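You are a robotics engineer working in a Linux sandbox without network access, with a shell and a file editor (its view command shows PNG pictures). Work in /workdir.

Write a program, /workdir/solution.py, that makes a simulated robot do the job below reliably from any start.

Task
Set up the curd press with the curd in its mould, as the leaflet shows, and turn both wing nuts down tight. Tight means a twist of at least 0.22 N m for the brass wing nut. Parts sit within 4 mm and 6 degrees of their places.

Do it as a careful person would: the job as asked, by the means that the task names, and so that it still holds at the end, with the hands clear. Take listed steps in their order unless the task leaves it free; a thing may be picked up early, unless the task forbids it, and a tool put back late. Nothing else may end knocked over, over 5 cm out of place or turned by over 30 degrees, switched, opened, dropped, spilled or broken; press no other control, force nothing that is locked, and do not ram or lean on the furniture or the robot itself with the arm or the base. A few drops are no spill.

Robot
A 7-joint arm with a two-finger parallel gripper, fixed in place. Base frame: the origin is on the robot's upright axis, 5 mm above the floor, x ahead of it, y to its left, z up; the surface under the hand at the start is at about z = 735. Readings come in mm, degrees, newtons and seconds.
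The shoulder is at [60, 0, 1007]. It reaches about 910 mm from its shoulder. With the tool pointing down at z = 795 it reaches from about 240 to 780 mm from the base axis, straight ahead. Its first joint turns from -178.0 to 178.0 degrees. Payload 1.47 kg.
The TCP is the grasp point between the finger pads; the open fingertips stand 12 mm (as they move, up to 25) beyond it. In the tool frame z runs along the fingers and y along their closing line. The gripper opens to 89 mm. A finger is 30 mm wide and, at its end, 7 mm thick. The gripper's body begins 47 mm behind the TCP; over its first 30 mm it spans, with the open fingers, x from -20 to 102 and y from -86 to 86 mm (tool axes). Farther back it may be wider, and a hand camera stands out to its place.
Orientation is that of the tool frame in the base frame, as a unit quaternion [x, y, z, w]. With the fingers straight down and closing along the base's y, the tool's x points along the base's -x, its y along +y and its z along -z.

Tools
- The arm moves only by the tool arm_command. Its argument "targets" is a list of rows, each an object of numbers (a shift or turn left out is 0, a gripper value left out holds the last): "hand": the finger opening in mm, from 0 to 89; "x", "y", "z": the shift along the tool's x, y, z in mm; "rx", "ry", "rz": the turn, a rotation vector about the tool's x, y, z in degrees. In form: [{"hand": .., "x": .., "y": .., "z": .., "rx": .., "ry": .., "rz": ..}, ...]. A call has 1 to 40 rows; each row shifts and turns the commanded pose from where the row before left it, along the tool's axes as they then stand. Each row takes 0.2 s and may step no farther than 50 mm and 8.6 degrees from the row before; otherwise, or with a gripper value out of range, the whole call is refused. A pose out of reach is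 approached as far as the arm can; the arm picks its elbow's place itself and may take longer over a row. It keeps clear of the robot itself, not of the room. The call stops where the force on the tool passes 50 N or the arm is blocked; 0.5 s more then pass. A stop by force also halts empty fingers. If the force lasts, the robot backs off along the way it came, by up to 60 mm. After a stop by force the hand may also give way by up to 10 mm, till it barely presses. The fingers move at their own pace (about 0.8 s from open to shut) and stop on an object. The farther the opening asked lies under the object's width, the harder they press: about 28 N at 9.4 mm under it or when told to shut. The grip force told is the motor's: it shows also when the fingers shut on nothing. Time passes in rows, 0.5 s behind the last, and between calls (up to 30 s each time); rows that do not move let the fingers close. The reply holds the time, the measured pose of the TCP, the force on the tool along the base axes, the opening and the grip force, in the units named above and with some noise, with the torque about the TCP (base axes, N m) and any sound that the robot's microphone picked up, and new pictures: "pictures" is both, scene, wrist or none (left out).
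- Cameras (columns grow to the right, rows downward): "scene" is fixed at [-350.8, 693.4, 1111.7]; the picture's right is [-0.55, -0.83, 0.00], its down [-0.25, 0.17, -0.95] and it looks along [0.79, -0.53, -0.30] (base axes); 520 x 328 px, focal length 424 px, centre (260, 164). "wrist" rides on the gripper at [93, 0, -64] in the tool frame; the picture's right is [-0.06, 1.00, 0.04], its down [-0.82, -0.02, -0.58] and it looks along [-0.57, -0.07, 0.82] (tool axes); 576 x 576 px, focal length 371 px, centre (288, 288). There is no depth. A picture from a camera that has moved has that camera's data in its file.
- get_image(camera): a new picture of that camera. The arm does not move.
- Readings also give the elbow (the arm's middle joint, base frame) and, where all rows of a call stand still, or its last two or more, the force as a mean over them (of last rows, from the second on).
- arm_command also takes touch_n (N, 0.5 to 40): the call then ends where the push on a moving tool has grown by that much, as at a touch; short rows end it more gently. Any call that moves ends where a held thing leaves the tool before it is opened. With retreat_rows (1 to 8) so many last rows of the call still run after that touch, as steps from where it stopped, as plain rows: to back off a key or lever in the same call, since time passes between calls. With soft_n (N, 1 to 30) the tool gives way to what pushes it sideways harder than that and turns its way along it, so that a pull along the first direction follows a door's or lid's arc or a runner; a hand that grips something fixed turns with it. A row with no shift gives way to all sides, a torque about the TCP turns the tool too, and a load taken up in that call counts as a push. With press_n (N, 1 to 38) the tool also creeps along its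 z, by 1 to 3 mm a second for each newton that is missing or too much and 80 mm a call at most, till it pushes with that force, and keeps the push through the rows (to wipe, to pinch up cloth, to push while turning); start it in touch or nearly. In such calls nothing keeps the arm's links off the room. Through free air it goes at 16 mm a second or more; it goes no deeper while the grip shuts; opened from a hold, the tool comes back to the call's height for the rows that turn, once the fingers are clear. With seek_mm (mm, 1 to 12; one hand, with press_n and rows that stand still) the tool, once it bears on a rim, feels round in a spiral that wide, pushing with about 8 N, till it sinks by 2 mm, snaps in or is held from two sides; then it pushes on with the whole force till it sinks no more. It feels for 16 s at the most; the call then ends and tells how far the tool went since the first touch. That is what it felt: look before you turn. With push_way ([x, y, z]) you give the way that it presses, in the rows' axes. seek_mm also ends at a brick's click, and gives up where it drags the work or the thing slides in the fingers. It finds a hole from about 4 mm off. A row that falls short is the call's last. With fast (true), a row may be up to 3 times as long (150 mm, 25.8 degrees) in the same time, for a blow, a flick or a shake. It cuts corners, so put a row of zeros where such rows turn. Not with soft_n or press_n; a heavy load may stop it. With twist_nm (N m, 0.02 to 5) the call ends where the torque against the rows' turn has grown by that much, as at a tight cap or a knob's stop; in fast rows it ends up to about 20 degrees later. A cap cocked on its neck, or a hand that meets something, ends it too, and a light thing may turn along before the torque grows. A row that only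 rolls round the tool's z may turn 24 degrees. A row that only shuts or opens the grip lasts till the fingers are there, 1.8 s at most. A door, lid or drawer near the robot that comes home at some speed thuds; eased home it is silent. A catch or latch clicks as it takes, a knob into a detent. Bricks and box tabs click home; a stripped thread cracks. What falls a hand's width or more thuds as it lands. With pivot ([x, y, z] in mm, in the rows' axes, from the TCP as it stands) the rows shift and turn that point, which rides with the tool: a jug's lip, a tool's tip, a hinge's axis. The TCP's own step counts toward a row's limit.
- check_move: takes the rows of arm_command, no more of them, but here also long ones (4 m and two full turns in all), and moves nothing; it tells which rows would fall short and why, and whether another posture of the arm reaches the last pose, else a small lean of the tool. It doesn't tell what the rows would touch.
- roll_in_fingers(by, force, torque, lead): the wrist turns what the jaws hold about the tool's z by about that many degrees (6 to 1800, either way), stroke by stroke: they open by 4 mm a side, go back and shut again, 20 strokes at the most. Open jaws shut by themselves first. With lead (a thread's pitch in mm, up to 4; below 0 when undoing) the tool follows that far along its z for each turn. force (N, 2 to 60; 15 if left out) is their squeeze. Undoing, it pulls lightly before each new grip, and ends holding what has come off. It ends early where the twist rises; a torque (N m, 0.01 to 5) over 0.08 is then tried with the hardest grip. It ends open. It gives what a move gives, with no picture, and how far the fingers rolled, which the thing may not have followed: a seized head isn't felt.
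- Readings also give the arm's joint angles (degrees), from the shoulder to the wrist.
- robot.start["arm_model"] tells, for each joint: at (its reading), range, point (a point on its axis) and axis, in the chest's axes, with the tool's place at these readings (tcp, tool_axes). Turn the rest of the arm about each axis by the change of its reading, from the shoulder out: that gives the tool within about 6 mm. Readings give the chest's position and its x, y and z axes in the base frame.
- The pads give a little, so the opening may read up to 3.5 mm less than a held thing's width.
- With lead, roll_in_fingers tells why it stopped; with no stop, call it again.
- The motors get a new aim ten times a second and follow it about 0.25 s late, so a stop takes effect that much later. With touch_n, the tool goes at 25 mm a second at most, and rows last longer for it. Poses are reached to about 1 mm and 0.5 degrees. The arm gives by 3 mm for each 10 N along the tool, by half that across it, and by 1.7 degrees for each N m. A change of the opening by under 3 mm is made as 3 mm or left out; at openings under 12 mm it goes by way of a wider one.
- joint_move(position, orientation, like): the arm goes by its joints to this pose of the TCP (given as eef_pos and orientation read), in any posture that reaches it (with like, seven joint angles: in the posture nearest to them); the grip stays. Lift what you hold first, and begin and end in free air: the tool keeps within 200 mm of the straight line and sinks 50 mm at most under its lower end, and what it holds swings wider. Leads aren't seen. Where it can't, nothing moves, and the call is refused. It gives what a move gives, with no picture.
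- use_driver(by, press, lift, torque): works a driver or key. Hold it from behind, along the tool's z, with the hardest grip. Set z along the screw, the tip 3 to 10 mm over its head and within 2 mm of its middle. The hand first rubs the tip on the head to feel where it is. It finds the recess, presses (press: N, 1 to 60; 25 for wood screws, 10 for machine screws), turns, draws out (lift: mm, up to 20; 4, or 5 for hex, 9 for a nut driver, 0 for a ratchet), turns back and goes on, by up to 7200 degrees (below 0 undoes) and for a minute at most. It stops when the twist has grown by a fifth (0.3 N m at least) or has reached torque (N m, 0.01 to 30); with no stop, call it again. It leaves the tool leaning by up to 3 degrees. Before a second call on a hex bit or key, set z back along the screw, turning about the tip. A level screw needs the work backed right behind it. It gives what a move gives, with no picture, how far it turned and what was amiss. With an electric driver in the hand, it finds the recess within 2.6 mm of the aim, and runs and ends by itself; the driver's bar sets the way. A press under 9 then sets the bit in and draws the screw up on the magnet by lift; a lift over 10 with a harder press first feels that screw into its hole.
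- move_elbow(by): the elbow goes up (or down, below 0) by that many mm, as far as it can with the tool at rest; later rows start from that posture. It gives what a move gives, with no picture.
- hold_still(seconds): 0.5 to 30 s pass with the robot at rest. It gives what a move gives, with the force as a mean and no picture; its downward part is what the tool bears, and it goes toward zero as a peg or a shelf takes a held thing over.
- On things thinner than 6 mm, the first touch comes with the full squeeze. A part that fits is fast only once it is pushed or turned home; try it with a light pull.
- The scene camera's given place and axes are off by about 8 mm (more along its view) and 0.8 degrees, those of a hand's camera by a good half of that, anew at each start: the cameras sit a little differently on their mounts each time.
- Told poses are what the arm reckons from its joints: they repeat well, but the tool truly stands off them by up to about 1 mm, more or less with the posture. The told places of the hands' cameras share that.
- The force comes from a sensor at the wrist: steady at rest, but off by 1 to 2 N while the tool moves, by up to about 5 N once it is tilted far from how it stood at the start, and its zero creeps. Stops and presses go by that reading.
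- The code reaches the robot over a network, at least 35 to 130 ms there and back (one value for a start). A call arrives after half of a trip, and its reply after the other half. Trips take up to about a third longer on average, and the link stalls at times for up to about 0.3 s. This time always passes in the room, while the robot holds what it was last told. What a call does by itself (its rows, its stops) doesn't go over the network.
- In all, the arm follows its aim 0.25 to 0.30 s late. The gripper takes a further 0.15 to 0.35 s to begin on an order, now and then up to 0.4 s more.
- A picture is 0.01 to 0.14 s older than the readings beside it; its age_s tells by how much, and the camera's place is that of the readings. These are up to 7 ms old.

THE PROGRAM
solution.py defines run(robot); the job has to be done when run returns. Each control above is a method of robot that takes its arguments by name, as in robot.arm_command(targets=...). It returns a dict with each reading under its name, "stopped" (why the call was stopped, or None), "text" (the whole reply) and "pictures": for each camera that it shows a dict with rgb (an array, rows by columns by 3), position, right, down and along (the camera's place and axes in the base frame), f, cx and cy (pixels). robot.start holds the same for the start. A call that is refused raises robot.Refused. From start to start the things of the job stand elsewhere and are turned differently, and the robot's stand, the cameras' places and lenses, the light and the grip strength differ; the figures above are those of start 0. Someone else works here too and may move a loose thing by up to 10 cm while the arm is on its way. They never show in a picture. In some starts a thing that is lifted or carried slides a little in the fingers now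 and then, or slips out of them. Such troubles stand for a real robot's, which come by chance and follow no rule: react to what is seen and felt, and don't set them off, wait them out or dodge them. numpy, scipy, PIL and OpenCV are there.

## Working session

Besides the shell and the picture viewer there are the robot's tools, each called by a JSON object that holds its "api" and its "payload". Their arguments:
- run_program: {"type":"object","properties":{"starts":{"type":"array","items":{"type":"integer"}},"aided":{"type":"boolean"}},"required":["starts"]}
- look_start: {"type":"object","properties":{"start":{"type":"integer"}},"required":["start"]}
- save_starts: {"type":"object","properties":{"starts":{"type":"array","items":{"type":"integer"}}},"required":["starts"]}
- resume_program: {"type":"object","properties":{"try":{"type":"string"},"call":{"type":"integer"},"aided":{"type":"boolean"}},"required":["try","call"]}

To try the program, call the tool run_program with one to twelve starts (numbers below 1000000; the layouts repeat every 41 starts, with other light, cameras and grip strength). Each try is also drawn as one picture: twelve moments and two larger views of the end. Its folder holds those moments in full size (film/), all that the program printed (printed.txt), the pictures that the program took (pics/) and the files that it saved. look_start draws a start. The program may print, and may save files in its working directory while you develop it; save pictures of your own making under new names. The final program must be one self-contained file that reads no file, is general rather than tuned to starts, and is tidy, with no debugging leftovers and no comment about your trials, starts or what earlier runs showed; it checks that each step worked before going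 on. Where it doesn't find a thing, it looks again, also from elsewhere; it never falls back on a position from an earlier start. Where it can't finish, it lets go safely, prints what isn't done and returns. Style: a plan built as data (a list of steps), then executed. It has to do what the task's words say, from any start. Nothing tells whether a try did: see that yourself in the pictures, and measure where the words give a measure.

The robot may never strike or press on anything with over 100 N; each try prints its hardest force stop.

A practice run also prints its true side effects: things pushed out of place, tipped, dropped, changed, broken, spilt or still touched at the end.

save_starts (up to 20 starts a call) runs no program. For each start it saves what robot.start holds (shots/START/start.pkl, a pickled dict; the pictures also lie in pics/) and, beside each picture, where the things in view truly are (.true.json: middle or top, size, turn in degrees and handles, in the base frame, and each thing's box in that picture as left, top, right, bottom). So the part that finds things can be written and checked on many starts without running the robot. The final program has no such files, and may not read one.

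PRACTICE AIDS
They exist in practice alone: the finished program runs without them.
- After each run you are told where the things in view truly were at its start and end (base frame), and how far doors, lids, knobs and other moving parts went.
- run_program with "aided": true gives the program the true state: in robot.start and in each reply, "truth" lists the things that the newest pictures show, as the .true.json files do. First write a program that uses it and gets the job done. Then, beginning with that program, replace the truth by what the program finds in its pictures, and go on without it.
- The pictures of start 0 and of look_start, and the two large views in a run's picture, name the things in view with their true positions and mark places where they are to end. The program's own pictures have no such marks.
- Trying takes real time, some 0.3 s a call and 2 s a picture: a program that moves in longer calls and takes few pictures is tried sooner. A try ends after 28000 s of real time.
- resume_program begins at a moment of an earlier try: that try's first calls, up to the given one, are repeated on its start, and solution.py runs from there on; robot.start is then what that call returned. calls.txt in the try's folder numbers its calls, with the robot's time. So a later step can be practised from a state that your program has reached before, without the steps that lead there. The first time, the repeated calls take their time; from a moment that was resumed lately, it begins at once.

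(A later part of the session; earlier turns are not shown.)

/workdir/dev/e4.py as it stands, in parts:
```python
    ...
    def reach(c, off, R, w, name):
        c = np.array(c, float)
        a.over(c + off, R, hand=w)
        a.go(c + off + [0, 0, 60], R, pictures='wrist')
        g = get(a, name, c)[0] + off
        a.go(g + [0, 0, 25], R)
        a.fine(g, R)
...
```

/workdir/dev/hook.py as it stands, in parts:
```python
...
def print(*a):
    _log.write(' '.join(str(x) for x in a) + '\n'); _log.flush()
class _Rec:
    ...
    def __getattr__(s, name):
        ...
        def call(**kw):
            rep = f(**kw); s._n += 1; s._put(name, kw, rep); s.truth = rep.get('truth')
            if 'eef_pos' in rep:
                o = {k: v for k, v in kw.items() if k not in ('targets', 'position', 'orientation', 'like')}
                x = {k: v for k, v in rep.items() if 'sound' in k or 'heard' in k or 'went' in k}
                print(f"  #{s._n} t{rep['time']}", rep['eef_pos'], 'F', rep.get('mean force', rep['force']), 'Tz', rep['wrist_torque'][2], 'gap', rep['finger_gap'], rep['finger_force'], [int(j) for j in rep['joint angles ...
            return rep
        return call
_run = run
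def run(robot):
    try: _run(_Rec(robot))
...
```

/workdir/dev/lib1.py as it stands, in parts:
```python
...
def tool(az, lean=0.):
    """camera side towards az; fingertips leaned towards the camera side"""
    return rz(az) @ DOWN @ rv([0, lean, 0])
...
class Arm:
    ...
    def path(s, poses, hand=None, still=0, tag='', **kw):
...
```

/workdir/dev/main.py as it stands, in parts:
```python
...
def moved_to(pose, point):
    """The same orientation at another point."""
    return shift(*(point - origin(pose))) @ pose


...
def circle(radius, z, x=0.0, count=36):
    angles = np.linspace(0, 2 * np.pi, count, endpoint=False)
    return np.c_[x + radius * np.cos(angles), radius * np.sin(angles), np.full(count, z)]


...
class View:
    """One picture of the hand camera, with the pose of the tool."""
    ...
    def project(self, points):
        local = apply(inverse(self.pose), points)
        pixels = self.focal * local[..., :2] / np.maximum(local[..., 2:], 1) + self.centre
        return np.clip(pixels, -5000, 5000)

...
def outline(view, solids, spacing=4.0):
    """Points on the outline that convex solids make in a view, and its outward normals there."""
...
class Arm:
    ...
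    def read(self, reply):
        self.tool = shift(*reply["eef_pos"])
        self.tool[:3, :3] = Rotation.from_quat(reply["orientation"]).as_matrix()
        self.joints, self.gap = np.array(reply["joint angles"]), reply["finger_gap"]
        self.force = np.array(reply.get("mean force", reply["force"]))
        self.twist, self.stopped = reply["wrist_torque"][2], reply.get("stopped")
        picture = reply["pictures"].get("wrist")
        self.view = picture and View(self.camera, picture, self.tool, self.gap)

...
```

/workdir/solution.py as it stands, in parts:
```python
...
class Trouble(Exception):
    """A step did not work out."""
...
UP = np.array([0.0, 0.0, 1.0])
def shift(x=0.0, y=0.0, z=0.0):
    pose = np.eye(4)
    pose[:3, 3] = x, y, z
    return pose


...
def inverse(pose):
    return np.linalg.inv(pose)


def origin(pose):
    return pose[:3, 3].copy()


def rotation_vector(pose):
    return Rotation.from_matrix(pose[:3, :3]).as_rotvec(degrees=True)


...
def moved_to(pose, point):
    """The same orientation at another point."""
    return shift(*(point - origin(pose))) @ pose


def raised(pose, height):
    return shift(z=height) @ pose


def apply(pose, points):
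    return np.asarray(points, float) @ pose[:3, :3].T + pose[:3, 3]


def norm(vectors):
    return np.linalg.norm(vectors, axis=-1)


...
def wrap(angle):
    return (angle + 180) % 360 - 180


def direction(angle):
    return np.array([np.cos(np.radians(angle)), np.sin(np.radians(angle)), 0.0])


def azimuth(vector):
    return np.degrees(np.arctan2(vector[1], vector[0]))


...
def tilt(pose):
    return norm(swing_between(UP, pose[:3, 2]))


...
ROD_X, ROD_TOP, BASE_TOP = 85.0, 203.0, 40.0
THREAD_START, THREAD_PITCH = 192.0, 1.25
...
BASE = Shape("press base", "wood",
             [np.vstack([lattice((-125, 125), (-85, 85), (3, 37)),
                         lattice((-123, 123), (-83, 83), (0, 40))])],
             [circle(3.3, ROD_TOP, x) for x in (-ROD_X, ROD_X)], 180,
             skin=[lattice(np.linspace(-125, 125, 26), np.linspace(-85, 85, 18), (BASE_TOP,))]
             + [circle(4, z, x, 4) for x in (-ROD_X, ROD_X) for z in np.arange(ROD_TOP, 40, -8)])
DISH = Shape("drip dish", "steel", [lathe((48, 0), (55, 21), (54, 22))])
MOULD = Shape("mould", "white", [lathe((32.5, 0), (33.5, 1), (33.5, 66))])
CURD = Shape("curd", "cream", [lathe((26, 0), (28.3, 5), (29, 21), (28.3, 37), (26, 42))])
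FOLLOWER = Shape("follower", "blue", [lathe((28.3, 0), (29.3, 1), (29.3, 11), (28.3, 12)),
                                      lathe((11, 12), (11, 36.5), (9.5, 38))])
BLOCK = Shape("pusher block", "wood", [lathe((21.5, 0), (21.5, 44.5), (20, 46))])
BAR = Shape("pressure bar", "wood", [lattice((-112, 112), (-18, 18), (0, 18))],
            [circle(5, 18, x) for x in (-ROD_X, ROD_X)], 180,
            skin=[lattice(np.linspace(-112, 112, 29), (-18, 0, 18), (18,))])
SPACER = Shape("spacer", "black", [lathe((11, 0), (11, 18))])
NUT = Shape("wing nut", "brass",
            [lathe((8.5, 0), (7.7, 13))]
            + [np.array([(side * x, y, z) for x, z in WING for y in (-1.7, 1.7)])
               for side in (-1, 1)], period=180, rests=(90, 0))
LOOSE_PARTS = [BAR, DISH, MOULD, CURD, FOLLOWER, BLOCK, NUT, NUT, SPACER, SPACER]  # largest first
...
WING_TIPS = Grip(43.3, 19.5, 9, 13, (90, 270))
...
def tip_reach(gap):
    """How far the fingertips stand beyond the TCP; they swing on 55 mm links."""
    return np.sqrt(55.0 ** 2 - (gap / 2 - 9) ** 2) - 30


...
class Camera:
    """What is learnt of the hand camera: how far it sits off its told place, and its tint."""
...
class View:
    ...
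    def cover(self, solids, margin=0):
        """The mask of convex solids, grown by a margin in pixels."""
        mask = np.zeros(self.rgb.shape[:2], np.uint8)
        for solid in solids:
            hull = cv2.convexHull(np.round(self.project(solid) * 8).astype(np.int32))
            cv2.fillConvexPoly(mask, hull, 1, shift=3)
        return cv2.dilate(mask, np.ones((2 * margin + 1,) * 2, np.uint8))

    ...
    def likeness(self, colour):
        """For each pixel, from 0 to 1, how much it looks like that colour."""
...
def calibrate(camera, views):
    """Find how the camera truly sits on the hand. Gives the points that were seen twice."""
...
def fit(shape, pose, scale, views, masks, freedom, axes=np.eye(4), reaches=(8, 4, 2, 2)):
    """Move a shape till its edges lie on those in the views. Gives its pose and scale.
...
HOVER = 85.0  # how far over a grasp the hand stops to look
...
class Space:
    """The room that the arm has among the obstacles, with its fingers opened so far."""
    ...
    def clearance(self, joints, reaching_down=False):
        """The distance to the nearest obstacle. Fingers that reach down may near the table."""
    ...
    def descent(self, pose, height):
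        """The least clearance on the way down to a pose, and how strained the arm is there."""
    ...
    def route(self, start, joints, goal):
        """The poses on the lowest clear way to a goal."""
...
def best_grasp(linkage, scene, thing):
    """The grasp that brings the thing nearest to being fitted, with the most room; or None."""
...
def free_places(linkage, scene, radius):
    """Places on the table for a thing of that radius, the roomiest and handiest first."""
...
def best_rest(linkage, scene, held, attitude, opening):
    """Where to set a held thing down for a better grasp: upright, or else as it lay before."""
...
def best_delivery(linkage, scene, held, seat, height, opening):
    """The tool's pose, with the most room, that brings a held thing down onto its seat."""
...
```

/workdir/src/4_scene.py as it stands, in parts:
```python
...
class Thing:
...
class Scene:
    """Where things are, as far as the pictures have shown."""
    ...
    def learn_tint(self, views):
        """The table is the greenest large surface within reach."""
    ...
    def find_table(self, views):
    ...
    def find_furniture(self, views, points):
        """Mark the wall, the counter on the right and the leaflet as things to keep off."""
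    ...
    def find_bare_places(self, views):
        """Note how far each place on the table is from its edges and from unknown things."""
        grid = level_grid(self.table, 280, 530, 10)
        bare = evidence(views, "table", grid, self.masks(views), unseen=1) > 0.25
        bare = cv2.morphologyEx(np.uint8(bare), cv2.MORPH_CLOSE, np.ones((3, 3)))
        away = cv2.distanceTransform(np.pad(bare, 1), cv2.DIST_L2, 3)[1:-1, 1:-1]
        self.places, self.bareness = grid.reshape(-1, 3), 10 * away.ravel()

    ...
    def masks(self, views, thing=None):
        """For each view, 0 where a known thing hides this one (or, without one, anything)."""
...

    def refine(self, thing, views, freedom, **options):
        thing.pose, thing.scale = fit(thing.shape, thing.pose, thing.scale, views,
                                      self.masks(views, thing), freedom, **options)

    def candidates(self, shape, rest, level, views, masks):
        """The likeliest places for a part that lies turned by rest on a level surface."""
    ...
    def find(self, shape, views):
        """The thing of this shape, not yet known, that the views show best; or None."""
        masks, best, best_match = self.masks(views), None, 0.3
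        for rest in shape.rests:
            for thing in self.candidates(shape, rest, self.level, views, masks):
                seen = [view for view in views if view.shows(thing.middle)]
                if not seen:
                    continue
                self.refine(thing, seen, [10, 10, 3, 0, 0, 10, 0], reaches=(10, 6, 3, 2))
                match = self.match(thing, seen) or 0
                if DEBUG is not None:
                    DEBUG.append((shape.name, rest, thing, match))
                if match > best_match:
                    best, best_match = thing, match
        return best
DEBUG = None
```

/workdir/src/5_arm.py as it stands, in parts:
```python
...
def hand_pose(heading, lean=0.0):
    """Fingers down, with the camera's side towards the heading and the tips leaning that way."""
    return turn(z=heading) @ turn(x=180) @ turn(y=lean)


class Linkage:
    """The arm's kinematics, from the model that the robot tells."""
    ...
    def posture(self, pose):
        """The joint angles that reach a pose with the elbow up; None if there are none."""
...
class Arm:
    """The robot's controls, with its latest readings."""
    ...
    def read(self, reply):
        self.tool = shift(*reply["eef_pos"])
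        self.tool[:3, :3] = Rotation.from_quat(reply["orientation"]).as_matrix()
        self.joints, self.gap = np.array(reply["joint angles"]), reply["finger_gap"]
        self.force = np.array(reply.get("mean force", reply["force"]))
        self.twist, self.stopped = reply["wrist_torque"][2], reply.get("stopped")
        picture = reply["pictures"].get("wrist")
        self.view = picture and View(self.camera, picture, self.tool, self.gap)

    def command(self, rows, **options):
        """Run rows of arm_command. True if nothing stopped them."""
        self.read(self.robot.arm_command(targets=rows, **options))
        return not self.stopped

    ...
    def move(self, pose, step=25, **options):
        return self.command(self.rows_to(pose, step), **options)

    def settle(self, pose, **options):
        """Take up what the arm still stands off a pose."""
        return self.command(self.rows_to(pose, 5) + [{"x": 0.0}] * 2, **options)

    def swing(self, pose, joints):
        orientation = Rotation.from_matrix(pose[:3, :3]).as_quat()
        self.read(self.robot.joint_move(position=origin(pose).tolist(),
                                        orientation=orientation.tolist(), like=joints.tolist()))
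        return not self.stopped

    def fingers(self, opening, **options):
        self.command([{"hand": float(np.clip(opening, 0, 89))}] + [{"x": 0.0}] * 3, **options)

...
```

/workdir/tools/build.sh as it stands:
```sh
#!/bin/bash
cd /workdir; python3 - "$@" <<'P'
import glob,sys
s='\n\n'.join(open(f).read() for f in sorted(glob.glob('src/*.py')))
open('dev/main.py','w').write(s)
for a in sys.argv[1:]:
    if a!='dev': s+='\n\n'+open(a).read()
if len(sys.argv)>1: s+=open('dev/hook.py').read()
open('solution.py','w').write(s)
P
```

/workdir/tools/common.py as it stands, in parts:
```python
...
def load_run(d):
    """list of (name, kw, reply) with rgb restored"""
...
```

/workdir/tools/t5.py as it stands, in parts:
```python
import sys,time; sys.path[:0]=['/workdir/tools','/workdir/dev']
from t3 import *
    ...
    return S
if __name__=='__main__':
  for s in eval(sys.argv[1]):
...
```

```bash
cd /workdir
cat > src/7_handling.py <<'E'
# ---------------------------------------------------------------- handling

TOUCH = 4.0  # N


class Handler:
    """Looks for things, picks them up and sets them down."""

    def __init__(self, robot):
        camera = Camera()
        self.arm, self.linkage, self.scene = Arm(robot, camera), Linkage(robot.start), Scene(camera)
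        self.held = None  # the thing in the fingers, with its pose in the tool frame
        self.grasp = self.attitude = None  # how it was taken, and how it lay
        self.bias = None  # what the fit of a held thing gives when it hasn't moved
        self.last_seen = {}  # for each shape, where one went missing

    def space(self):
        return Space(self.linkage, self.scene, self.arm.gap, self.held.solids if self.held else ())

    # moving

    def travel(self, goal):
        """Go to a pose in free air, clear of all that is known."""
        for stop in self.space().route(self.arm.tool, self.arm.joints, goal):
            self.insist(lambda: self.arm.swing(stop, self.linkage.posture(stop)))

    def insist(self, motion):
        """Make a motion through free air, going on after a stop for which there is no cause."""
        for _ in range(4):
            done = motion()
            self.check_hold()
            if done:
                return
            if norm(self.arm.force) > 15:
                break
        raise Trouble(f"the arm was stopped: {self.arm.stopped}")

    def rise(self, height):
        goal = raised(self.arm.tool, height)
        self.insist(lambda: self.arm.move(goal, 15))

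    def lower(self, pose, beyond=0.0, step=5.0, force=TOUCH):
        """Go down to a pose, or beyond, till something is touched. Gives the height still left."""
        self.arm.move(raised(pose, -beyond), step, touch_n=force)
        return self.arm.tool[2, 3] - pose[2, 3]

    # looking

    def look_from(self, pose):
        self.travel(pose)
        return self.arm.look()

    def viewpoints(self, point, distance):
        """Poses within reach, from different sides, at which the camera faces a point."""
        space, bearing, poses = self.space(), self.linkage.bearing(point), []
        for roll in (0, 120, -120, 60, -60):
            for farther, lean in itertools.product((0, 70, 140, 210), (0, 20 if not roll else -15)):
                turned = hand_pose(bearing + roll, lean)
                aim = apply(turned @ self.arm.mount, (0, 0, distance + farther))
                joints = self.linkage.posture(shift(*point - aim) @ turned)
                if joints is not None and space.clearance(joints) > 25:
                    poses.append(shift(*point - aim) @ turned)
                    break
        return poses

    def sweep(self, offset=0.0, distance=450.0):
        """Pictures from high up of everything within reach."""
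        bearings = np.linspace(-42, 96, 7) + offset
        if self.linkage.bearing(origin(self.arm.tool)) > bearings.mean():
            bearings = bearings[::-1]
        middle = np.r_[self.linkage.points[0, :2], self.scene.level + 385]
        return [self.look_from(shift(*middle + distance * direction(bearing))
                               @ hand_pose(bearing, 40)) for bearing in bearings]

    def search(self, shape):
        """Look for a missing part: near where it was, then everywhere, then from elsewhere."""
        scene = self.scene
        near = np.r_[self.last_seen.get(shape, scene.base.middle)[:2], scene.level]
        self.arm.fingers(89)
        for look in (lambda: [self.look_from(pose) for pose in self.viewpoints(near, 350)[:3]],
                     lambda: self.sweep(8), lambda: self.sweep(-6, 560)):
            scene.take_stock(look())
            if any(thing.shape is shape for thing in scene.loose):
                return
        raise Trouble(f"the {shape.name} is nowhere to be seen")

    # picking up

    def choose(self, shape):
        """The loose part of this shape that is best to take, and its grasp."""
        if not any(thing.shape is shape for thing in self.scene.loose):
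            self.search(shape)
        things = [thing for thing in self.scene.loose if thing.shape is shape]
        options = [(thing, best_grasp(self.linkage, self.scene, thing)) for thing in things]
        options = [(thing, grasp) for thing, grasp in options if grasp]
        if not options:
            self.doubt(things[0], "the fingers have no way to it")
        return min(options, key=lambda option: option[1].cost)

    def doubt(self, thing, reason):
        """Forget a loose thing, so that it is looked for anew."""
        self.scene.loose.remove(thing)
        self.last_seen[thing.shape] = thing.middle
        raise Trouble(f"the {thing.shape.name} wasn't taken: {reason}")

    def close_in(self, shape):
        """Come over a part, with its grasp planned on fresh pictures from two sides."""
        thing, grasp = self.choose(shape)
        self.arm.fingers(grasp.opening)
        hover = raised(grasp.pose, HOVER)
        sides = sorted(self.viewpoints(thing.middle, 240), key=lambda pose: pose[:2, 0] @ hover[:2, 0])
        views = [self.look_from(pose) for pose in sides[:1] + [hover]]
        if not self.scene.track(thing, views):
            self.doubt(thing, "it isn't where it was")
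        note(self, "tracked", thing)
        grasp = best_grasp(self.linkage, self.scene, thing)
        if not grasp:
            self.doubt(thing, "the fingers have no way to it")
        self.travel(raised(grasp.pose, HOVER))
        if abs(self.arm.gap - grasp.opening) > 3:
            self.arm.fingers(grasp.opening)
        return thing, grasp

    def shut_gently(self, width):
        """Shut on something soft, a little farther each time, till the fingers just hold it."""
        for opening in np.arange(width - 1.5, width - 8, -0.6):
            self.arm.fingers(opening + 4)
            self.arm.fingers(opening)
            if self.arm.squeeze > 2.5:
                break

    def pick(self, shape):
        arm = self.arm
        thing, grasp = self.close_in(shape)
        left = self.lower(grasp.pose)
        if left < 5:
            arm.settle(raised(grasp.pose, left + 2 if arm.stopped else 0), pictures="wrist")
        if left >= 5 or self.scene.presence(thing, [arm.view]) < 0.35:
            self.rise(HOVER - left)
            self.doubt(thing, "the fingers didn't get round it")
        width = grasp.grip.width * thing.scale
        if shape is CURD:
            self.shut_gently(width)
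        else:
            arm.fingers(width - 12)
        if not -7 * (shape is CURD) - 3.5 < arm.gap - width < 3.5:
            arm.fingers(grasp.opening)
            self.rise(HOVER)
            self.doubt(thing, "the fingers didn't shut on its width")
        off = origin(inverse(arm.tool) @ grasp.pose) * (1, 0, 1)  # the fingers have centred it
        self.held = Thing(shape, shift(*off) @ inverse(grasp.pose) @ thing.pose, thing.scale)
        self.grasp, self.attitude, self.hold = grasp, moved_to(thing.pose, 0), arm.gap
        self.scene.loose.remove(thing)
        self.bias = np.eye(4)
        self.bias = self.seen_in_hand(arm.look()) @ inverse(self.held.pose)
        note(self, "gripped")
        self.rise(HOVER)

    def check_hold(self):
        if self.held and (self.arm.gap < self.hold - 3 or self.arm.squeeze < 0.5):
            shape, self.held = self.held.shape, None
            self.last_seen[shape] = origin(self.arm.tool)
            raise Trouble(f"the {shape.name} slipped out of the fingers")

    def seen_in_hand(self, view):
        """The held thing's pose in the tool frame, as a picture shows it."""
        held = self.held
        pose, _ = fit(held.shape, view.tool @ self.bias @ held.pose, held.scale, [view],
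                      [view.clear], [3, 0, 6, 0, 5, 0, 0], view.tool, (20, 10, 5, 3, 2))
        return inverse(view.tool @ self.bias) @ pose

    # setting down

    def let_go(self, room):
        self.held = None
        self.arm.fingers(self.arm.gap + room)

    def set_down(self):
        """Put the held thing on a free place, where it can be taken better."""
        arm, held = self.arm, self.held
        thing = best_rest(self.linkage, self.scene, held, self.attitude, self.grasp.opening)
        pose = thing.pose @ inverse(held.pose)
        self.travel(raised(pose, HOVER))
        note(self, "over rest")
        if self.lower(raised(pose, 8)) < 2:
            self.lower(pose, 8, 1, force=2.5)
        self.let_go(self.grasp.grip.room)
        self.scene.loose.append(thing)
        self.rise(HOVER)

    def fetch(self, shape):
        """Get a part squarely into the fingers, by way of free places where it lies awkwardly."""
        for _ in range(5):
            self.pick(shape)
            if self.grasp.square:
                return
            self.set_down()
        raise Trouble(f"the {shape.name} won't stand upright")

    def come_clear(self):
        """Lift the hand off the work, and set down whatever it holds."""
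        height = self.scene.level + ROD_TOP * self.scene.scale + 60 - self.arm.tool[2, 3]
        if self.space().clearance(self.arm.joints) < 15:
            self.rise(max(height, 30))
        if self.held:
            self.set_down()


def note(*args):
    pass
E
cat > src/8_job.py <<'E'
# ---------------------------------------------------------------- the job

TIGHT = 0.22  # N m


@dataclass(frozen=True)
class Seat:
    """Where a part goes, in the base's frame and at nominal size."""
    shape: Shape
    height: float
    entry: float  # how far over its seat it meets what guides it
    x: float = 0.0
    guide: Shape = BASE  # the part that centres it


class Job(Handler):
    """The steps of the plan. Each one raises Trouble unless it is seen or felt to have worked."""

    def survey(self):
        arm, scene = self.arm, self.scene
        self.rise(max(0, scene.level + 350 - arm.tool[2, 3]))
        views = self.sweep()
        scene.learn_tint(views)
        scene.find_table(views)
        bases = scene.candidates(BASE, 0, scene.level, views, [view.clear for view in views])
        if not bases:
            raise Trouble("the press base is not to be seen")
        over = shift(*origin(bases[0].pose) + 290 * UP)
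        bearing = self.linkage.bearing(origin(over))
        self.travel(raised(over, 60) @ hand_pose(bearing))
        near = [self.look_from(over @ hand_pose(bearing + roll)) for roll in range(-150, 151, 60)]
        points = calibrate(scene.camera, views + near)
        scene.base = bases[0]
        scene.refine(scene.base, views + near, [20, 20, 20, 0, 0, 10, 10], reaches=(16, 12, 8, 4))
        scene.refine(scene.base, near, [5, 5, 5, 0, 0, 2, 2])
        note(self, "base", scene.base)
        if (scene.match(scene.base, near) or 0) < 0.4:
            raise Trouble("the press base is not to be seen")
        scene.table[2, 3] = scene.base.foot
        scene.find_table(views)
        scene.find_furniture(views + near, points)
        scene.take_stock(views + near)
        scene.find_bare_places(views + near)
        self.feel_table()

    def feel_table(self):
        place = free_places(self.linkage, self.scene, 20)[0]
        self.arm.fingers(20)
        poses = [shift(*place + tip_reach(20) * UP) @ hand_pose(heading)
                 for heading in range(0, 360, 30)]
        space = self.space()
        pose = max(poses, key=lambda pose: space.descent(pose, HOVER)[0])
        self.travel(raised(pose, HOVER))
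        self.lower(raised(pose, 8))
        left = self.lower(pose, 8, 0.5, force=2.5)
        note(self, f"table felt {left:.2f} level {self.scene.level:.2f}")
        self.rise(HOVER)

    def seat_pose(self, seat):
        scene = self.scene
        pose = scene.base.pose @ shift(seat.x * scene.scale, 0, seat.height * scene.scale)
        for thing in scene.fitted:
            if thing.shape is seat.guide:
                pose[:2, 3] = thing.pose[:2, 3]
        return pose

    def mount(self, seat):
        """Fetch a part and put it on its seat."""
        arm, scene, shape = self.arm, self.scene, seat.shape
        self.fetch(shape)
        height = (ROD_TOP - seat.height) * scene.scale + 15
        room = self.grasp.grip.room * 0.7
        pose = best_delivery(self.linkage, scene, self.held, self.seat_pose(seat), height,
                             arm.gap + room)
        view = self.look_from(raised(pose, height))
        note(self, "over seat")
        gate = raised(pose, seat.entry * scene.scale + 6)
        if self.lower(gate) > 3:
            raise Trouble(f"the {shape.name} met something on its way down")
        arm.settle(gate, pictures="wrist")
        note(self, "gate")
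        if shape is CURD:
            self.lower(raised(gate, -5 - (self.grasp.grip.height * scene.scale - self.grasp.grip.depth)), step=1, force=2.5)
        else:
            left = self.lower(pose, 5, 1.5)
            if left > 3:
                note(self, f"caught {left:.1f}")
                arm.command([{"x": 0.0}] * 5, press_n=5, seek_mm=3)
                left = arm.tool[2, 3] - pose[2, 3]
            note(self, f"left {left:.1f}")
            if abs(left) > 3:
                raise Trouble(f"the {shape.name} didn't come to rest on its seat")
        thing = Thing(shape, arm.tool @ self.held.pose, scene.scale)
        if shape is NUT:
            self.run_down()
            thing.pose = arm.tool @ self.held.pose
        self.let_go(room)
        self.rise(pose[2, 3] + height - arm.tool[2, 3])
        scene.fitted.append(thing)
        arm.fingers(89)
        views = [self.look_from(pose) for pose in self.viewpoints(thing.middle, 200)[1:3]]
        scene.refine(thing, views, [3, 3, 3, 0, 0, 3 * bool(shape.period), 0])
        note(self, f"fitted match {scene.match(thing, views)} {scene.presence(thing, views)}", thing)

    def turn_nut(self, angle, step, **options):
        count = round(abs(angle) / step)
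        row = {"rz": angle / count, "z": THREAD_PITCH * max(angle, 0) / 360 / count}
        return self.arm.command([row] * count + [{"x": 0.0}] * 2, **options)

    def run_down(self):
        arm = self.arm
        for _ in range(24):
            if arm.joints[6] > -15:
                arm.fingers(WING_TIPS.width * self.scene.scale + 12)
                self.turn_nut(-180, 20)
                arm.fingers(0)
            if not self.turn_nut(180, 15, twist_nm=0.3):
                return
        raise Trouble("the wing nut turns without getting tight")


def run(robot):
    job = Job(robot)
    plan = [("look the table over", job.survey, ())]
    for seat in (Seat(DISH, 40, 6), Seat(MOULD, 44, 6, guide=DISH), Seat(CURD, 48, 62, guide=MOULD),
                 Seat(FOLLOWER, 90, 20, guide=MOULD), Seat(BLOCK, 102, 26, guide=FOLLOWER),
                 Seat(BAR, 148.5, 54.5), Seat(SPACER, 166.5, 36.5, -ROD_X),
                 Seat(SPACER, 166.5, 36.5, ROD_X), Seat(NUT, THREAD_START, 11, -ROD_X),
                 Seat(NUT, THREAD_START, 11, ROD_X)):
        plan.append((f"fit the {seat.shape.name}", job.mount, (seat,)))
    for text, action, arguments in plan:
        for attempt in range(4):
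            try:
                print("==", text)
                if attempt:
                    job.come_clear()
                action(*arguments)
                break
            except (Trouble, robot.Refused) as trouble:
                print(f"{text}: {trouble}")
        else:
            return
E
python3 - <<'E'
s=open('src/5_arm.py').read()
s=s.replace('''        self.force = np.array(''','''        self.squeeze = reply["finger_force"]
        self.force = np.array(''')
open('src/5_arm.py','w').write(s)
s=open('src/4_scene.py').read()
s=s.replace('''                if DEBUG is not None:
                    DEBUG.append((shape.name, rest, thing, match))
''','').replace("DEBUG = None\n",'''
    def take_stock(self, views):
        """Forget the loose parts that the views show to be gone, and find the missing ones."""
        for thing in list(self.loose):
            match = self.match(thing, views)
            if match is not None and match < 0.35:
                self.loose.remove(thing)
        known = [thing.shape for thing in self.things]
        for shape in LOOSE_PARTS:
            if shape in known:
                known.remove(shape)
            elif thing := self.find(shape, views):
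                self.loose.append(thing)

    def track(self, thing, views):
        """Measure a loose thing anew. False if the last view doesn't show it about where it was."""
        self.refine(thing, views, [6, 6, 3, 0, 0, 10, 0], reaches=(14, 8, 4, 2, 2))
        return (self.match(thing, views[-1:]) or 0) > 0.45
''').replace("None, 0.3\n","None, 0.45\n")
s=s.replace('''    def refine(self''','''    def presence(self, thing, views):
        """The share of the thing's place in the views that has its colour."""
        covers = [view.cover(thing.solids) * mask for view, mask in zip(views, self.masks(views, thing))]
        coloured = [cover * view.likeness(thing.shape.colour) for view, cover in zip(views, covers)]
        return np.sum(coloured) / max(np.sum(covers), 1)

    def refine(self''')
open('src/4_scene.py','w').write(s)
s=open('dev/hook.py').read()
s=s.replace("_run = run\n",'''_TN={'press base':'curd press base','drip dish':'steel drip dish','mould':'white mould','curd':'round curd','follower':'blue follower disc','pusher block':'wooden pusher block','pressure bar':'pressure bar','spacer':'black spacer','wing nut':'brass wing nut'}
np.set_printoptions(precision=1,suppress=True,linewidth=200)
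_notes=open('notes.pkl','wb')
def _err(r,th):
    ts=[t for t in (r.truth or []) if t['name']==_TN[th.shape.name]]
    if not ts: return ''
    t=min(ts,key=lambda t:norm(th.middle-t['centre'])); e=th.middle-t['centre']; e[2]=th.foot-t['foot_top_z'][0]
    return f"ERR {e} yaw {wrap(2*(azimuth(th.pose[:3,0])-t['yaw']))/2*bool(th.shape.period):.1f} truetilt {t['tilt']}"
def note(h,text,thing=None):
    r=h.arm.robot; o=''
    if thing: o=f"{thing.shape.name} {thing.middle} foot {thing.foot-h.scene.level:.1f} tilt {tilt(thing.pose):.0f} s {thing.scale:.3f} "+_err(r,thing)
    elif h.held:
        H=h.held; o='held '+_err(r,Thing(H.shape,h.arm.tool@H.pose,H.scale))
        if h.arm.view:
            p=h.bias@H.pose if text=='gripped' else h.seen_in_hand(h.arm.view)
            o+=f" seen {Thing(H.shape,p,H.scale).middle-H.middle} {rotation_vector(p@inverse(H.pose))[1]:.1f}"
    print(f'N#{r._n}',text,o)
    f=lambda t:t and (t.shape.name,t.pose,t.scale); S=h.scene
    _pk.dump(dict(n=r._n,text=text,thing=f(thing),held=f(h.held),base=f(S.base),loose=[f(t) for t in S.loose],fitted=[f(t) for t in S.fitted],table=S.table,leaflet=S.leaflet,cam=(S.camera.correction,S.camera.table_tone)),_notes); _notes.flush()
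_run = run
''').replace('''print(f"  #{s._n} t''','''print(f"  #{s._n} {name[0]} t''')
open('dev/hook.py','w').write(s)
E
bash tools/build.sh dev; python3 -c "import ast;ast.parse(open('solution.py').read())"
```

```text
(no output)
```

{"api": "run_program", "payload": {"starts": [0,20], "aided": true}}

```text
start 0: the program ran to its end; ended at 727 s after 348 calls; force stops 0; side effects: press spacer1 is still touched; picture: runs/013_start0/film.png
truly, at the start (base frame, mm): curd press base middle [465.0, 148.0, 836.0], turned -56.0 degrees; steel drip dish middle [274.0, 255.0, 746.0], turned -45.0 degrees; white mould middle [264.0, 520.0, 774.0], turned -77.0 degrees; round curd middle [199.0, 385.0, 756.0], turned 13.0 degrees; blue follower disc middle [147.0, 494.0, 754.0], turned -144.0 degrees; wooden pusher block middle [388.0, 22.0, 758.0], turned -149.0 degrees; pressure bar middle [580.0, -82.0, 744.0], turned 114.0 degrees; black spacer middle [613.0, -316.0, 744.0], turned 164.0 degrees; black spacer middle [539.0, -115.0, 744.0], turned 30.0 degrees; brass wing nut middle [715.0, -78.0, 743.0], turned 116.0 degrees; brass wing nut middle [562.0, -192.0, 743.0], turned -107.0 degrees; small slate board middle [304.0, 520.0, 738.0], turned -11.0 degrees; leaflet middle [663.0, 240.0, 862.0], turned -59.0 degrees
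truly, at the end (base frame, mm): curd press base middle [465.0, 148.0, 836.0], turned -56.0 degrees; steel drip dish middle [465.0, 147.0, 786.0], turned 114.0 degrees; white mould middle [466.0, 147.0, 812.0], turned -61.0 degrees; blue follower disc middle [466.0, 148.0, 844.0], turned -131.0 degrees; wooden pusher block middle [465.0, 148.0, 860.0], turned -23.0 degrees; pressure bar middle [465.0, 148.0, 894.0], turned 124.0 degrees; black spacer middle [613.0, -316.0, 744.0], turned 164.0 degrees; black spacer middle [513.0, 78.0, 906.0], turned 65.0 degrees; brass wing nut middle [562.0, -192.0, 743.0], turned -107.0 degrees; leaflet middle [663.0, 240.0, 862.0], turned -59.0 degrees
truly, parts that move: pod machine lid turns from 0 (shut) to 95 (open) degrees: -0 at the start, -0 to -0 on the way, -0 at the end

start 20: the program ran to its end; ended at 353 s after 133 calls; force stops 0; side effects: press dish is still touched; picture: runs/013_start20/film.png
truly, at the start (base frame, mm): curd press base middle [415.0, -81.0, 853.0], turned -177.0 degrees; steel drip dish middle [437.0, 139.0, 760.0], turned -96.0 degrees; white mould middle [357.0, 265.0, 783.0], turned -107.0 degrees; round curd middle [609.0, 394.0, 770.0], turned 101.0 degrees; blue follower disc middle [352.0, 374.0, 768.0], turned -44.0 degrees; wooden pusher block middle [402.0, -410.0, 772.0], turned 119.0 degrees; pressure bar middle [539.0, -284.0, 758.0], turned 5.0 degrees; black spacer middle [348.0, -218.0, 758.0], turned -144.0 degrees; black spacer middle [518.0, -231.0, 758.0], turned 175.0 degrees; brass wing nut middle [380.0, -339.0, 758.0], turned -103.0 degrees; brass wing nut middle [476.0, -419.0, 758.0], turned -108.0 degrees; leaflet middle [712.0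, 11.0, 885.0], turned -86.0 degrees
truly, at the end (base frame, mm): curd press base middle [415.0, -81.0, 853.0], turned -177.0 degrees; steel drip dish middle [414.0, -79.0, 801.0], turned 175.0 degrees; white mould middle [357.0, 265.0, 783.0], turned -107.0 degrees; round curd middle [609.0, 394.0, 770.0], turned 101.0 degrees; blue follower disc middle [352.0, 374.0, 768.0], turned -44.0 degrees; wooden pusher block middle [402.0, -410.0, 772.0], turned 119.0 degrees; pressure bar middle [539.0, -284.0, 758.0], turned 5.0 degrees; black spacer middle [348.0, -218.0, 758.0], turned -144.0 degrees; black spacer middle [518.0, -231.0, 758.0], turned 175.0 degrees; brass wing nut middle [380.0, -339.0, 758.0], turned -103.0 degrees; brass wing nut middle [476.0, -419.0, 758.0], turned -108.0 degrees; leaflet middle [712.0, 11.0, 885.0], turned -86.0 degrees; small slate board middle [514.0, 270.0, 752.0], turned 46.0 degrees
```

```bash
cd /workdir; cat > tools/n.sh <<'E'
#!/bin/bash
# n.sh 013_start0 [from to]: notes, or all lines between two call numbers
f=/workdir/runs/$1/log.txt
if [ -z "$2" ]; then grep -v '^  #' $f; else awk "/^  #$2 /{p=1} /^  #$(($3+1)) /{p=0} p" $f | sed -E "s/ t[0-9.]+ / /; s/'pictures': 'wrist'/P/; s/ \[-?[0-9]+(, -?[0-9]+){5}, (-?[0-9]+)\]/ j\2/; s/, /,/g; s/['{}]//g"; fi | sed -E 's/ +/ /g; s/\[ /[/g; s/ \]/]/g; s/(\.[0-9]{3})[0-9]+/\1/g; s/ yaw -?0.0//; s/ truetilt 0//; s/ tilt 0 s [0-9.]+//' | cut -c1-220
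E
chmod +x tools/n.sh; tools/n.sh 013_start0; tools/n.sh 013_start20
```

```text
== look the table over
N#28 base press base [464.8 148.2 754.8] foot -0.2 ERR [-0.2 0.2 -0.2] yaw 0.2
N#33 table felt 0.83 level 734.78 
== fit the drip dish
N#43 tracked drip dish [274.3 255.2 747.8] foot 2.0 ERR [0.3 0.2 1.7]
N#48 gripped held ERR [0.6 -1.6 1.6] seen [-5.4 0. 1.2] 3.0
N#53 over seat held ERR [0. 1.3 3.2] truetilt 1 seen [-5.5 -0. -0.3] 4.7
N#55 gate held ERR [-0. 2. 3.1] seen [14. 0. -12.4] 8.6
N#56 left 2.2 held ERR [0.2 1.5 2.]
N#67 fitted match 0.725 0.949 drip dish [465. 146.7 787.7] foot 41.7 ERR [0. -0.3 1.4]
== fit the mould
N#73 tracked mould [263.6 519.9 774.5] foot 6.7 ERR [-0.4 -0.1 0.5]
N#78 gripped held ERR [-0.2 -0.1 0.4] seen [0.2 0. 0.2] -0.2
N#83 over seat held ERR [-0.4 -0. 1.] seen [-0.4 0. 0.3] 0.8
N#85 gate held ERR [-0.4 -0.4 0.7] seen [-0.1 0. 0.2] 0.3
N#86 left 1.2 held ERR [0.6 -0.3 1.]
N#93 fitted match None 0.953 mould [465.5 146.6 812.8] foot 44.9 ERR [0.5 -0.4 0.6]
== fit the curd
N#99 tracked curd [198.7 385.2 756.6] foot 0.8 ERR [-0.3 0.2 0.6]
N#125 gripped held ERR [-0.4 -0.6 0.3] seen [-0.1 -0. 2.1] -10.7
N#130 over seat held ERR [-0.7 -0.5 1.3] truetilt 1 seen [0.6 0. 0.8] -0.6
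N#132 gate held ERR [-0.3 -0.2 1.6] truetilt 1 seen [0.8 0. 0.4] -0.7
N#142 fitted match 0.088 0.032 curd [470.5 150.3 849.] foot 93.2 ERR [3.5 3.3 44.9]
== fit the follower
N#149 tracked follower [147.1 493.4 755.4] foot 1.6 ERR [0.1 -0.6 1.3]
N#154 gripped held ERR [0.2 0.4 1.3] seen [-1.5 -0. 2.4] 0.5
N#159 over seat held ERR [0.5 -0.5 2.1] seen [1.1 -0. -1.5] -0.3
N#161 gate held ERR [0.4 -0.7 1.9] seen [2. 0. -2.3] -0.7
N#162 left 0.6 held ERR [-0.2 -0.3 1.4]
N#171 fitted match None 0.0 follower [465.8 146.7 844.6] foot 90.6 ERR [-0.2 -0.3 0.4]
== fit the pusher block
N#180 tracked pusher block [388.4 22.3 758.7] foot 0.9 ERR [0.4 0.3 0.7]
N#185 gripped held ERR [0.1 -0.4 0.7] seen [6.2 -0. -8.8] -6.8
N#190 over seat held ERR [0.2 0.5 1.2] seen [-5.4 0. 10.2] 5.6
N#192 gate held ERR [0.3 -0. 0.4] seen [-5.8 -0. 10.3] 7.4
N#193 left 0.9 held ERR [0.3 0.5 0.8]
N#203 fitted match 0.838 0.981 pusher block [465.9 146.4 860.4] foot 102.5 ERR [-0.1 -0.6 0.3]
== fit the pressure bar
N#210 tracked pressure bar [579.9 -82.2 744.1] foot 0.3 ERR [-0.1 -0.2 0.1] yaw -0.2
N#215 gripped held ERR [0.1 -0.5 -0.1] yaw -0.1 seen [-0.2 -0. -0.] -0.3
N#219 over rest held ERR [0.6 -0.3 0.2] yaw 0.4
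N#228 tracked pressure bar [354.6 354.1 744.5] foot 0.7 ERR [-0.4 0.1 0.5] yaw 0.3
N#233 gripped held ERR [-0.4 0.2 0.2] yaw 0.7 seen [-0.3 -0. 0.8] -0.3
N#238 over seat held ERR [-0.1 -0. 0.8] yaw 0.1 seen [1.9 -0. -3.8] 2.3
N#240 gate held ERR [0.3 0.8 0.2] yaw 0.1 seen [2.3 -0. -5.] 2.9
N#241 left 0.1 held ERR [0.2 0.8 0.3] yaw 0.1
N#248 fitted match 0.584 0.941 pressure bar [465.4 148.3 892.] foot 147.9 ERR [0.4 0.3 -0.3] yaw -0.2
== fit the spacer
N#256 tracked spacer [537.4 -113.2 740.2] foot -3.6 ERR [-1.6 1.8 -3.8]
N#261 gripped held ERR [-1.6 1. -3.9] seen [-1.2 0. -1.3] 1.0
N#266 over seat held ERR [-2.8 -0.1 -3.8] seen [0.2 0. 0.1] -0.3
N#268 gate held ERR [-1.8 -0.8 -4.] seen [0.3 -0. -0.4] -0.3
N#269 caught 31.6 held ERR [-2.3 -0.9 -3.9]
N#270 left -8.9 held ERR [-1.8 -0.3 -3.4] truetilt 1
fit the spacer: the spacer didn't come to rest on its seat
== fit the spacer
N#274 over rest held ERR [-2.3 -0.2 -4.]
N#283 tracked spacer [585.1 -80.8 743.3] foot -0.5 ERR [0.1 0.2 -0.7]
N#288 gripped held ERR [0. -0.4 -0.8] seen [6.2 -0. -4.6] -3.0
N#293 over seat held ERR [-0.3 -0.3 -1.2] seen [-2.4 -0. -1.9] -1.3
N#295 gate held ERR [-0.4 0.3 -0.7] seen [-2.1 0. -2.1] -1.4
N#296 left -6.2 held ERR [-0.1 0.4 -0.7]
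fit the spacer: the spacer didn't come to rest on its seat
== fit the spacer
N#300 over rest held ERR [-0.1 -0.1 -0.3]
N#309 tracked spacer [582.1 -79.7 743.2] foot -0.6 ERR [0.1 0.3 -0.8]
N#314 gripped held ERR [-0. 0.2 -0.9] seen [8.2 -0. -6.1] -2.9
N#319 over seat held ERR [-0.3 0. -0.7] seen [-2.1 -0. -1.9] -0.7
N#321 gate held ERR [-0.4 -0.5 -1.] truetilt 1 seen [-2.7 0. -1.5] -1.3
N#322 left -5.5 held ERR [-0.1 -0.1 -1.] truetilt 1
fit the spacer: the spacer didn't come to rest on its seat
== fit the spacer
N#326 over rest held ERR [-0.6 0.4 -0.3]
N#335 tracked spacer [582.2 -80.5 743.2] foot -0.6 ERR [0.2 0.5 -0.8]
N#340 gripped held ERR [0.2 0.2 -0.9] seen [9.1 -0. -6.7] -3.5
N#345 over seat held ERR [-0.3 -0.2 -0.5] seen [-3.1 0. -2.] -0.8
N#347 gate held ERR [0.4 -0.3 -0.1] seen [-1.4 0. -3.6] -1.8
N#348 left -5.6 held ERR [-0.2 -0.3 -1.]
fit the spacer: the spacer didn't come to rest on its seat
cpu 37.155
== look the table over
N#28 base press base [410.3 -79.4 766.6] foot 11.3 ERR [-4.7 1.6 -2.7] yaw 0.1
N#32 table felt 2.76 level 746.35 
== fit the drip dish
N#38 tracked drip dish [437.5 140.5 763.1] foot 5.6 ERR [0.5 1.5 3.]
N#43 gripped held ERR [-0.7 1.5 3.] seen [-2.2 -0. 5.1] -0.6
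N#48 over seat held ERR [1.4 1. 4.8] truetilt 1 seen [0.7 0. -1.4] -0.2
N#50 gate held ERR [1.8 0.8 3.4] seen [-1.3 0. -2.] -1.1
N#51 caught 9.5 held ERR [2. 0.8 4.1] truetilt 2
N#52 left 6.0 held ERR [1.6 0. 4.7] truetilt 4
fit the drip dish: the drip dish didn't come to rest on its seat
== fit the drip dish
N#56 over rest held ERR [-0.6 1.8 4.3] truetilt 1
N#65 tracked drip dish [456. 127. 763.2] foot 5.7 ERR [-0. 1. 3.1]
N#70 gripped held ERR [-0.9 2. 3.1] seen [6.1 0. -10.8] 12.3
N#75 over seat held ERR [1.1 0.6 4.] truetilt 1 seen [0.4 0. -1.1] 0.1
N#77 gate held ERR [1.7 0.3 3.6] seen [0.7 -0. -2.6] -1.3
N#78 caught 9.0 held ERR [1.8 1. 3.9] truetilt 2
N#79 left 5.7 held ERR [1.6 -0.1 3.8] truetilt 3
fit the drip dish: the drip dish didn't come to rest on its seat
== fit the drip dish
N#83 over rest held ERR [-0.8 1.5 3.8]
N#92 tracked drip dish [456.6 127. 763.4] foot 5.9 ERR [-0.4 1. 3.3]
N#97 gripped held ERR [-0. -0.2 2.7] seen [7.6 0. -11.4] 12.8
N#102 over seat held ERR [0.3 -0.1 4.1] seen [-0. -0. -0.] 0.1
N#104 gate held ERR [0.3 0.3 3.7] truetilt 1 seen [0.5 0. -2.3] -1.8
N#105 caught 7.7 held ERR [0.1 0.5 3.5] truetilt 2
N#106 left 5.9 held ERR [0.3 0.3 1.6]
fit the drip dish: the drip dish didn't come to rest on its seat
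== fit the drip dish
N#110 over rest held ERR [-0.9 0.8 4.8] truetilt 1
N#119 tracked drip dish [456.8 129. 763.3] foot 5.8 ERR [-0.2 1. 3.2]
N#124 gripped held ERR [-0.8 0.9 3.] seen [7.3 0. -11.4] 12.8
N#129 over seat held ERR [-0. 0.4 4.1] seen [0.3 -0. -0.1] 0.1
N#131 gate held ERR [0.3 0.4 4.3] seen [1. -0. -1.5] -1.8
N#132 caught 8.2 held ERR [0.2 0.6 4.1] truetilt 2
N#133 left 6.1 held ERR [0.6 0.6 2.1]
fit the drip dish: the drip dish didn't come to rest on its seat
cpu 23.139
```

```bash
cd /workdir && cat > tools/ov.py <<'E'
import sys,time,pickle; sys.path[:0]=['/workdir/tools','/workdir/dev']
from common import load_run,glob,Rot
from main import *
import main
np.set_printoptions(precision=1,suppress=True,linewidth=200)
SH={s.name:s for s in [BASE]+LOOSE_PARTS}
TN={'press base':'curd press base','drip dish':'steel drip dish','mould':'white mould','curd':'round curd','follower':'blue follower disc','pusher block':'wooden pusher block','pressure bar':'pressure bar','spacer':'black spacer','wing nut':'brass wing nut'}
def err(th,tr):
    ts=[t for t in tr or [] if t['name']==TN[th.shape.name]]
    if not ts: return np.full(4,np.nan)
    t=min(ts,key=lambda t:norm(th.middle-t['centre'])); e=th.middle-t['centre']; e[2]=th.foot-t['foot_top_z'][0]
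    return np.r_[e,wrap(2*(azimuth(th.pose[:3,0])-t['yaw']))/2*bool(th.shape.period)]
mk=lambda t:t and Thing(SH[t[0]],t[1].copy(),t[2])
class Run:
    def __init__(s,name):
        d='/workdir/runs/'+name; s.name=name; s.calls=load_run(d); s.notes=[]; f=open(d+'/notes.pkl','rb')
        while True:
            try: s.notes.append(pickle.load(f))
            except EOFError: break
        s.cam=Camera(*s.notes[-1]['cam']) if s.notes else Camera()
        s.pics=[i for i,c in enumerate(s.calls) if 'wrist' in c[2]['pictures']]
    def view(s,i):
        r=s.calls[i][2]; T=shift(*r['eef_pos']); T[:3,:3]=Rot.from_quat(r['orientation']).as_matrix()
        v=View(s.cam,r['pictures']['wrist'],T,r['finger_gap']); v.truth=r.get('truth'); v.n=i; return v
    def before(s,n,k=1): return [s.view(i) for i in [i for i in s.pics if i<=n][-k:]]
    def scene(s,N):
        S=Scene(s.cam); S.table=N['table'].copy(); S.base=mk(N['base']); S.loose=[mk(t) for t in N['loose']]; S.fitted=[mk(t) for t in N['fitted']]; S.leaflet=N['leaflet']
        th=N['thing'] and next((t for t in S.things if np.allclose(t.pose,N['thing'][1])),mk(N['thing'])); return S,th
def tile(v,th=None,size=230,text='',half=None,at=None):
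    if th is None: c,h,pts=np.array([288,288]),288,[]
    else:
        pts=v.project(np.vstack([outline(v,th.solids,6)[0]]+[apply(th.pose,r*th.scale) for r in th.shape.rims]))
        q=np.clip(pts,0,576); c=((q.min(0)+q.max(0))/2).astype(int); h=int(np.ptp(q,axis=0).max()*.6)+8
    if at is not None: c=np.clip(v.project(at).astype(int),0,576)
    h=half or h
    im=cv2.resize(np.pad(v.rgb[...,::-1],((h,h),(h,h),(0,0)))[c[1]:c[1]+2*h,c[0]:c[0]+2*h],(size,size),interpolation=cv2.INTER_CUBIC if size>2*h else cv2.INTER_AREA)
    for u in pts: cv2.circle(im,tuple(int(x) for x in np.round((u-c+h+.5)*size/2/h-.5)),1 if size>300 else 0,(0,0,255),-1)
    im=im[::-1,::-1].copy(); cv2.putText(im,f'{v.n} {text}',(2,12),0,.42,(0,255,255)); return im
def sheet(ims,cols=8):
    ims=ims+[ims[0]*0]*(-len(ims)%cols); cv2.imwrite('/workdir/pics/a.png',np.vstack([np.hstack(ims[i:i+cols]) for i in range(0,len(ims),cols)]))
if __name__=='__main__':
    import re
    ims=[]
    for name in sys.argv[1].split(','):
        R=Run(name)
        for N in R.notes:
            if re.search(sys.argv[2],f"#{N['n']} {N['text']} {(N['thing'] or N['held'] or [''])[0]}"):
                for v in R.before(N['n'],int(sys.argv[3]) if N['thing'] else 1):
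                    th=mk(N['thing'] or N['held'])
                    if th and not N['thing']: th.pose=v.tool@th.pose
                    ims.append(tile(v,th,int(sys.argv[4]),N['text'][:12]))
    sheet(ims,min(len(ims),1800//int(sys.argv[4])))
E
python3 tools/ov.py 013_start0 '#([0-9]{2}|[12][0-9]{2}) (gripped|over seat|gate)' 1 200; tools/n.sh 013_start0 100 134 | cut -c1-120 | awk 'NR<5||NR%2==0||NR>22'
```

```text
 #100 j [198.7,384.9,860.4] F [0.1,-0.2,0.2] Tz -0.01 gap 77.9 0.0 j0 
 #101 a [198.6,385.2,776.0] F [0.1,0.3,0.5] Tz -0.01 gap 77.9 0.0 j0 touch_n: 4.0 
 #102 a [198.7,385.3,775.9] F [-0.12,-0.3,0.41] Tz 0.0 gap 77.9 0.1 j0 P 
 #103 a [198.6,385.3,775.9] F [-0.15,-0.33,0.43] Tz -0.01 gap 60.9 0.1 j0 
 #105 a [198.6,385.3,775.9] F [-0.1,-0.31,0.35] Tz 0.0 gap 60.1 0.0 j0 
 #107 a [198.6,385.3,775.9] F [-0.14,-0.3,0.4] Tz 0.0 gap 59.2 0.0 j0 
 #109 a [198.6,385.3,776.0] F [-0.12,-0.24,0.44] Tz 0.0 gap 58.4 0.1 j0 
 #111 a [198.6,385.3,776.2] F [-0.13,-0.29,0.5] Tz 0.0 gap 58.0 0.1 j0 
 #113 a [198.6,385.4,775.0] F [-0.19,-0.53,0.99] Tz -0.01 gap 57.1 0.1 j0 
 #115 a [198.6,385.4,775.3] F [-0.21,-0.6,0.74] Tz -0.01 gap 56.7 0.1 j0 
 #117 a [198.5,385.4,775.4] F [-0.2,-0.73,0.72] Tz 0.0 gap 56.7 0.6 j0 
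 #119 a [198.7,385.4,775.7] F [-0.23,-0.72,0.67] Tz 0.0 gap 56.5 0.4 j0 
 #121 a [198.7,385.4,775.9] F [-0.22,-0.65,0.82] Tz -0.01 gap 55.6 0.6 j0 
 #122 a [198.6,385.5,776.2] F [-0.36,-0.79,1.09] Tz -0.02 gap 52.5 2.3 j0 
 #123 a [198.6,385.4,776.1] F [-0.32,-0.75,0.65] Tz -0.01 gap 55.2 0.7 j0 
 #124 a [198.5,385.6,776.6] F [-0.3,-0.87,1.16] Tz -0.01 gap 52.1 2.9 j0 
 #125 a [198.5,385.6,776.6] F [-0.25,-0.77,1.43] Tz 0.01 gap 52.1 2.4 j0 P 
N#125 gripped held ERR [-0.4 -0.6 0.3] seen [-0.1 -0. 2.1] -10.7
 #126 a [199.0,385.5,861.8] F [-0.3,-0.3,-0.6] Tz 0.0 gap 52.1 2.7 j0 
 #127 j [199.4,385.6,1024.7] F [0.1,-0.8,-0.3] Tz -0.01 gap 51.7 2.7 j0 
 #128 j [465.6,146.4,1024.6] F [-0.2,-0.5,-0.6] Tz -0.01 gap 51.7 2.0 j-69 
 #129 j [465.4,146.7,994.1] F [0.0,-0.2,-0.4] Tz 0.0 gap 51.7 2.3 j-68 
 #130 a [465.4,146.8,994.4] F [0.07,-0.05,-0.27] Tz 0.0 gap 51.7 2.6 j-68 P 
N#130 over seat held ERR [-0.7 -0.5 1.3] truetilt 1 seen [0.6 0. 0.8] -0.6
 #131 a [465.4,147.0,890.7] F [-0.1,-0.5,-0.3] Tz 0.0 gap 51.7 2.2 j-69 touch_n: 4.0 
 #132 a [465.7,147.0,892.7] F [0.0,-0.65,-0.69] Tz 0.0 gap 51.7 2.2 j-69 P 
N#132 gate held ERR [-0.3 -0.2 1.6] truetilt 1 seen [0.8 0. 0.4] -0.7
 #133 a [465.6,146.9,868.9] F [0.2,-0.3,0.6] Tz -0.01 gap 59.2 0.0 j-68 touch_n: 2.5 stopped in row 25: TOUCH 
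 #134 a [465.6,147.0,868.2] F [0.11,-0.2,0.47] Tz -0.02 gap 73.3 0.0 j-69 
```

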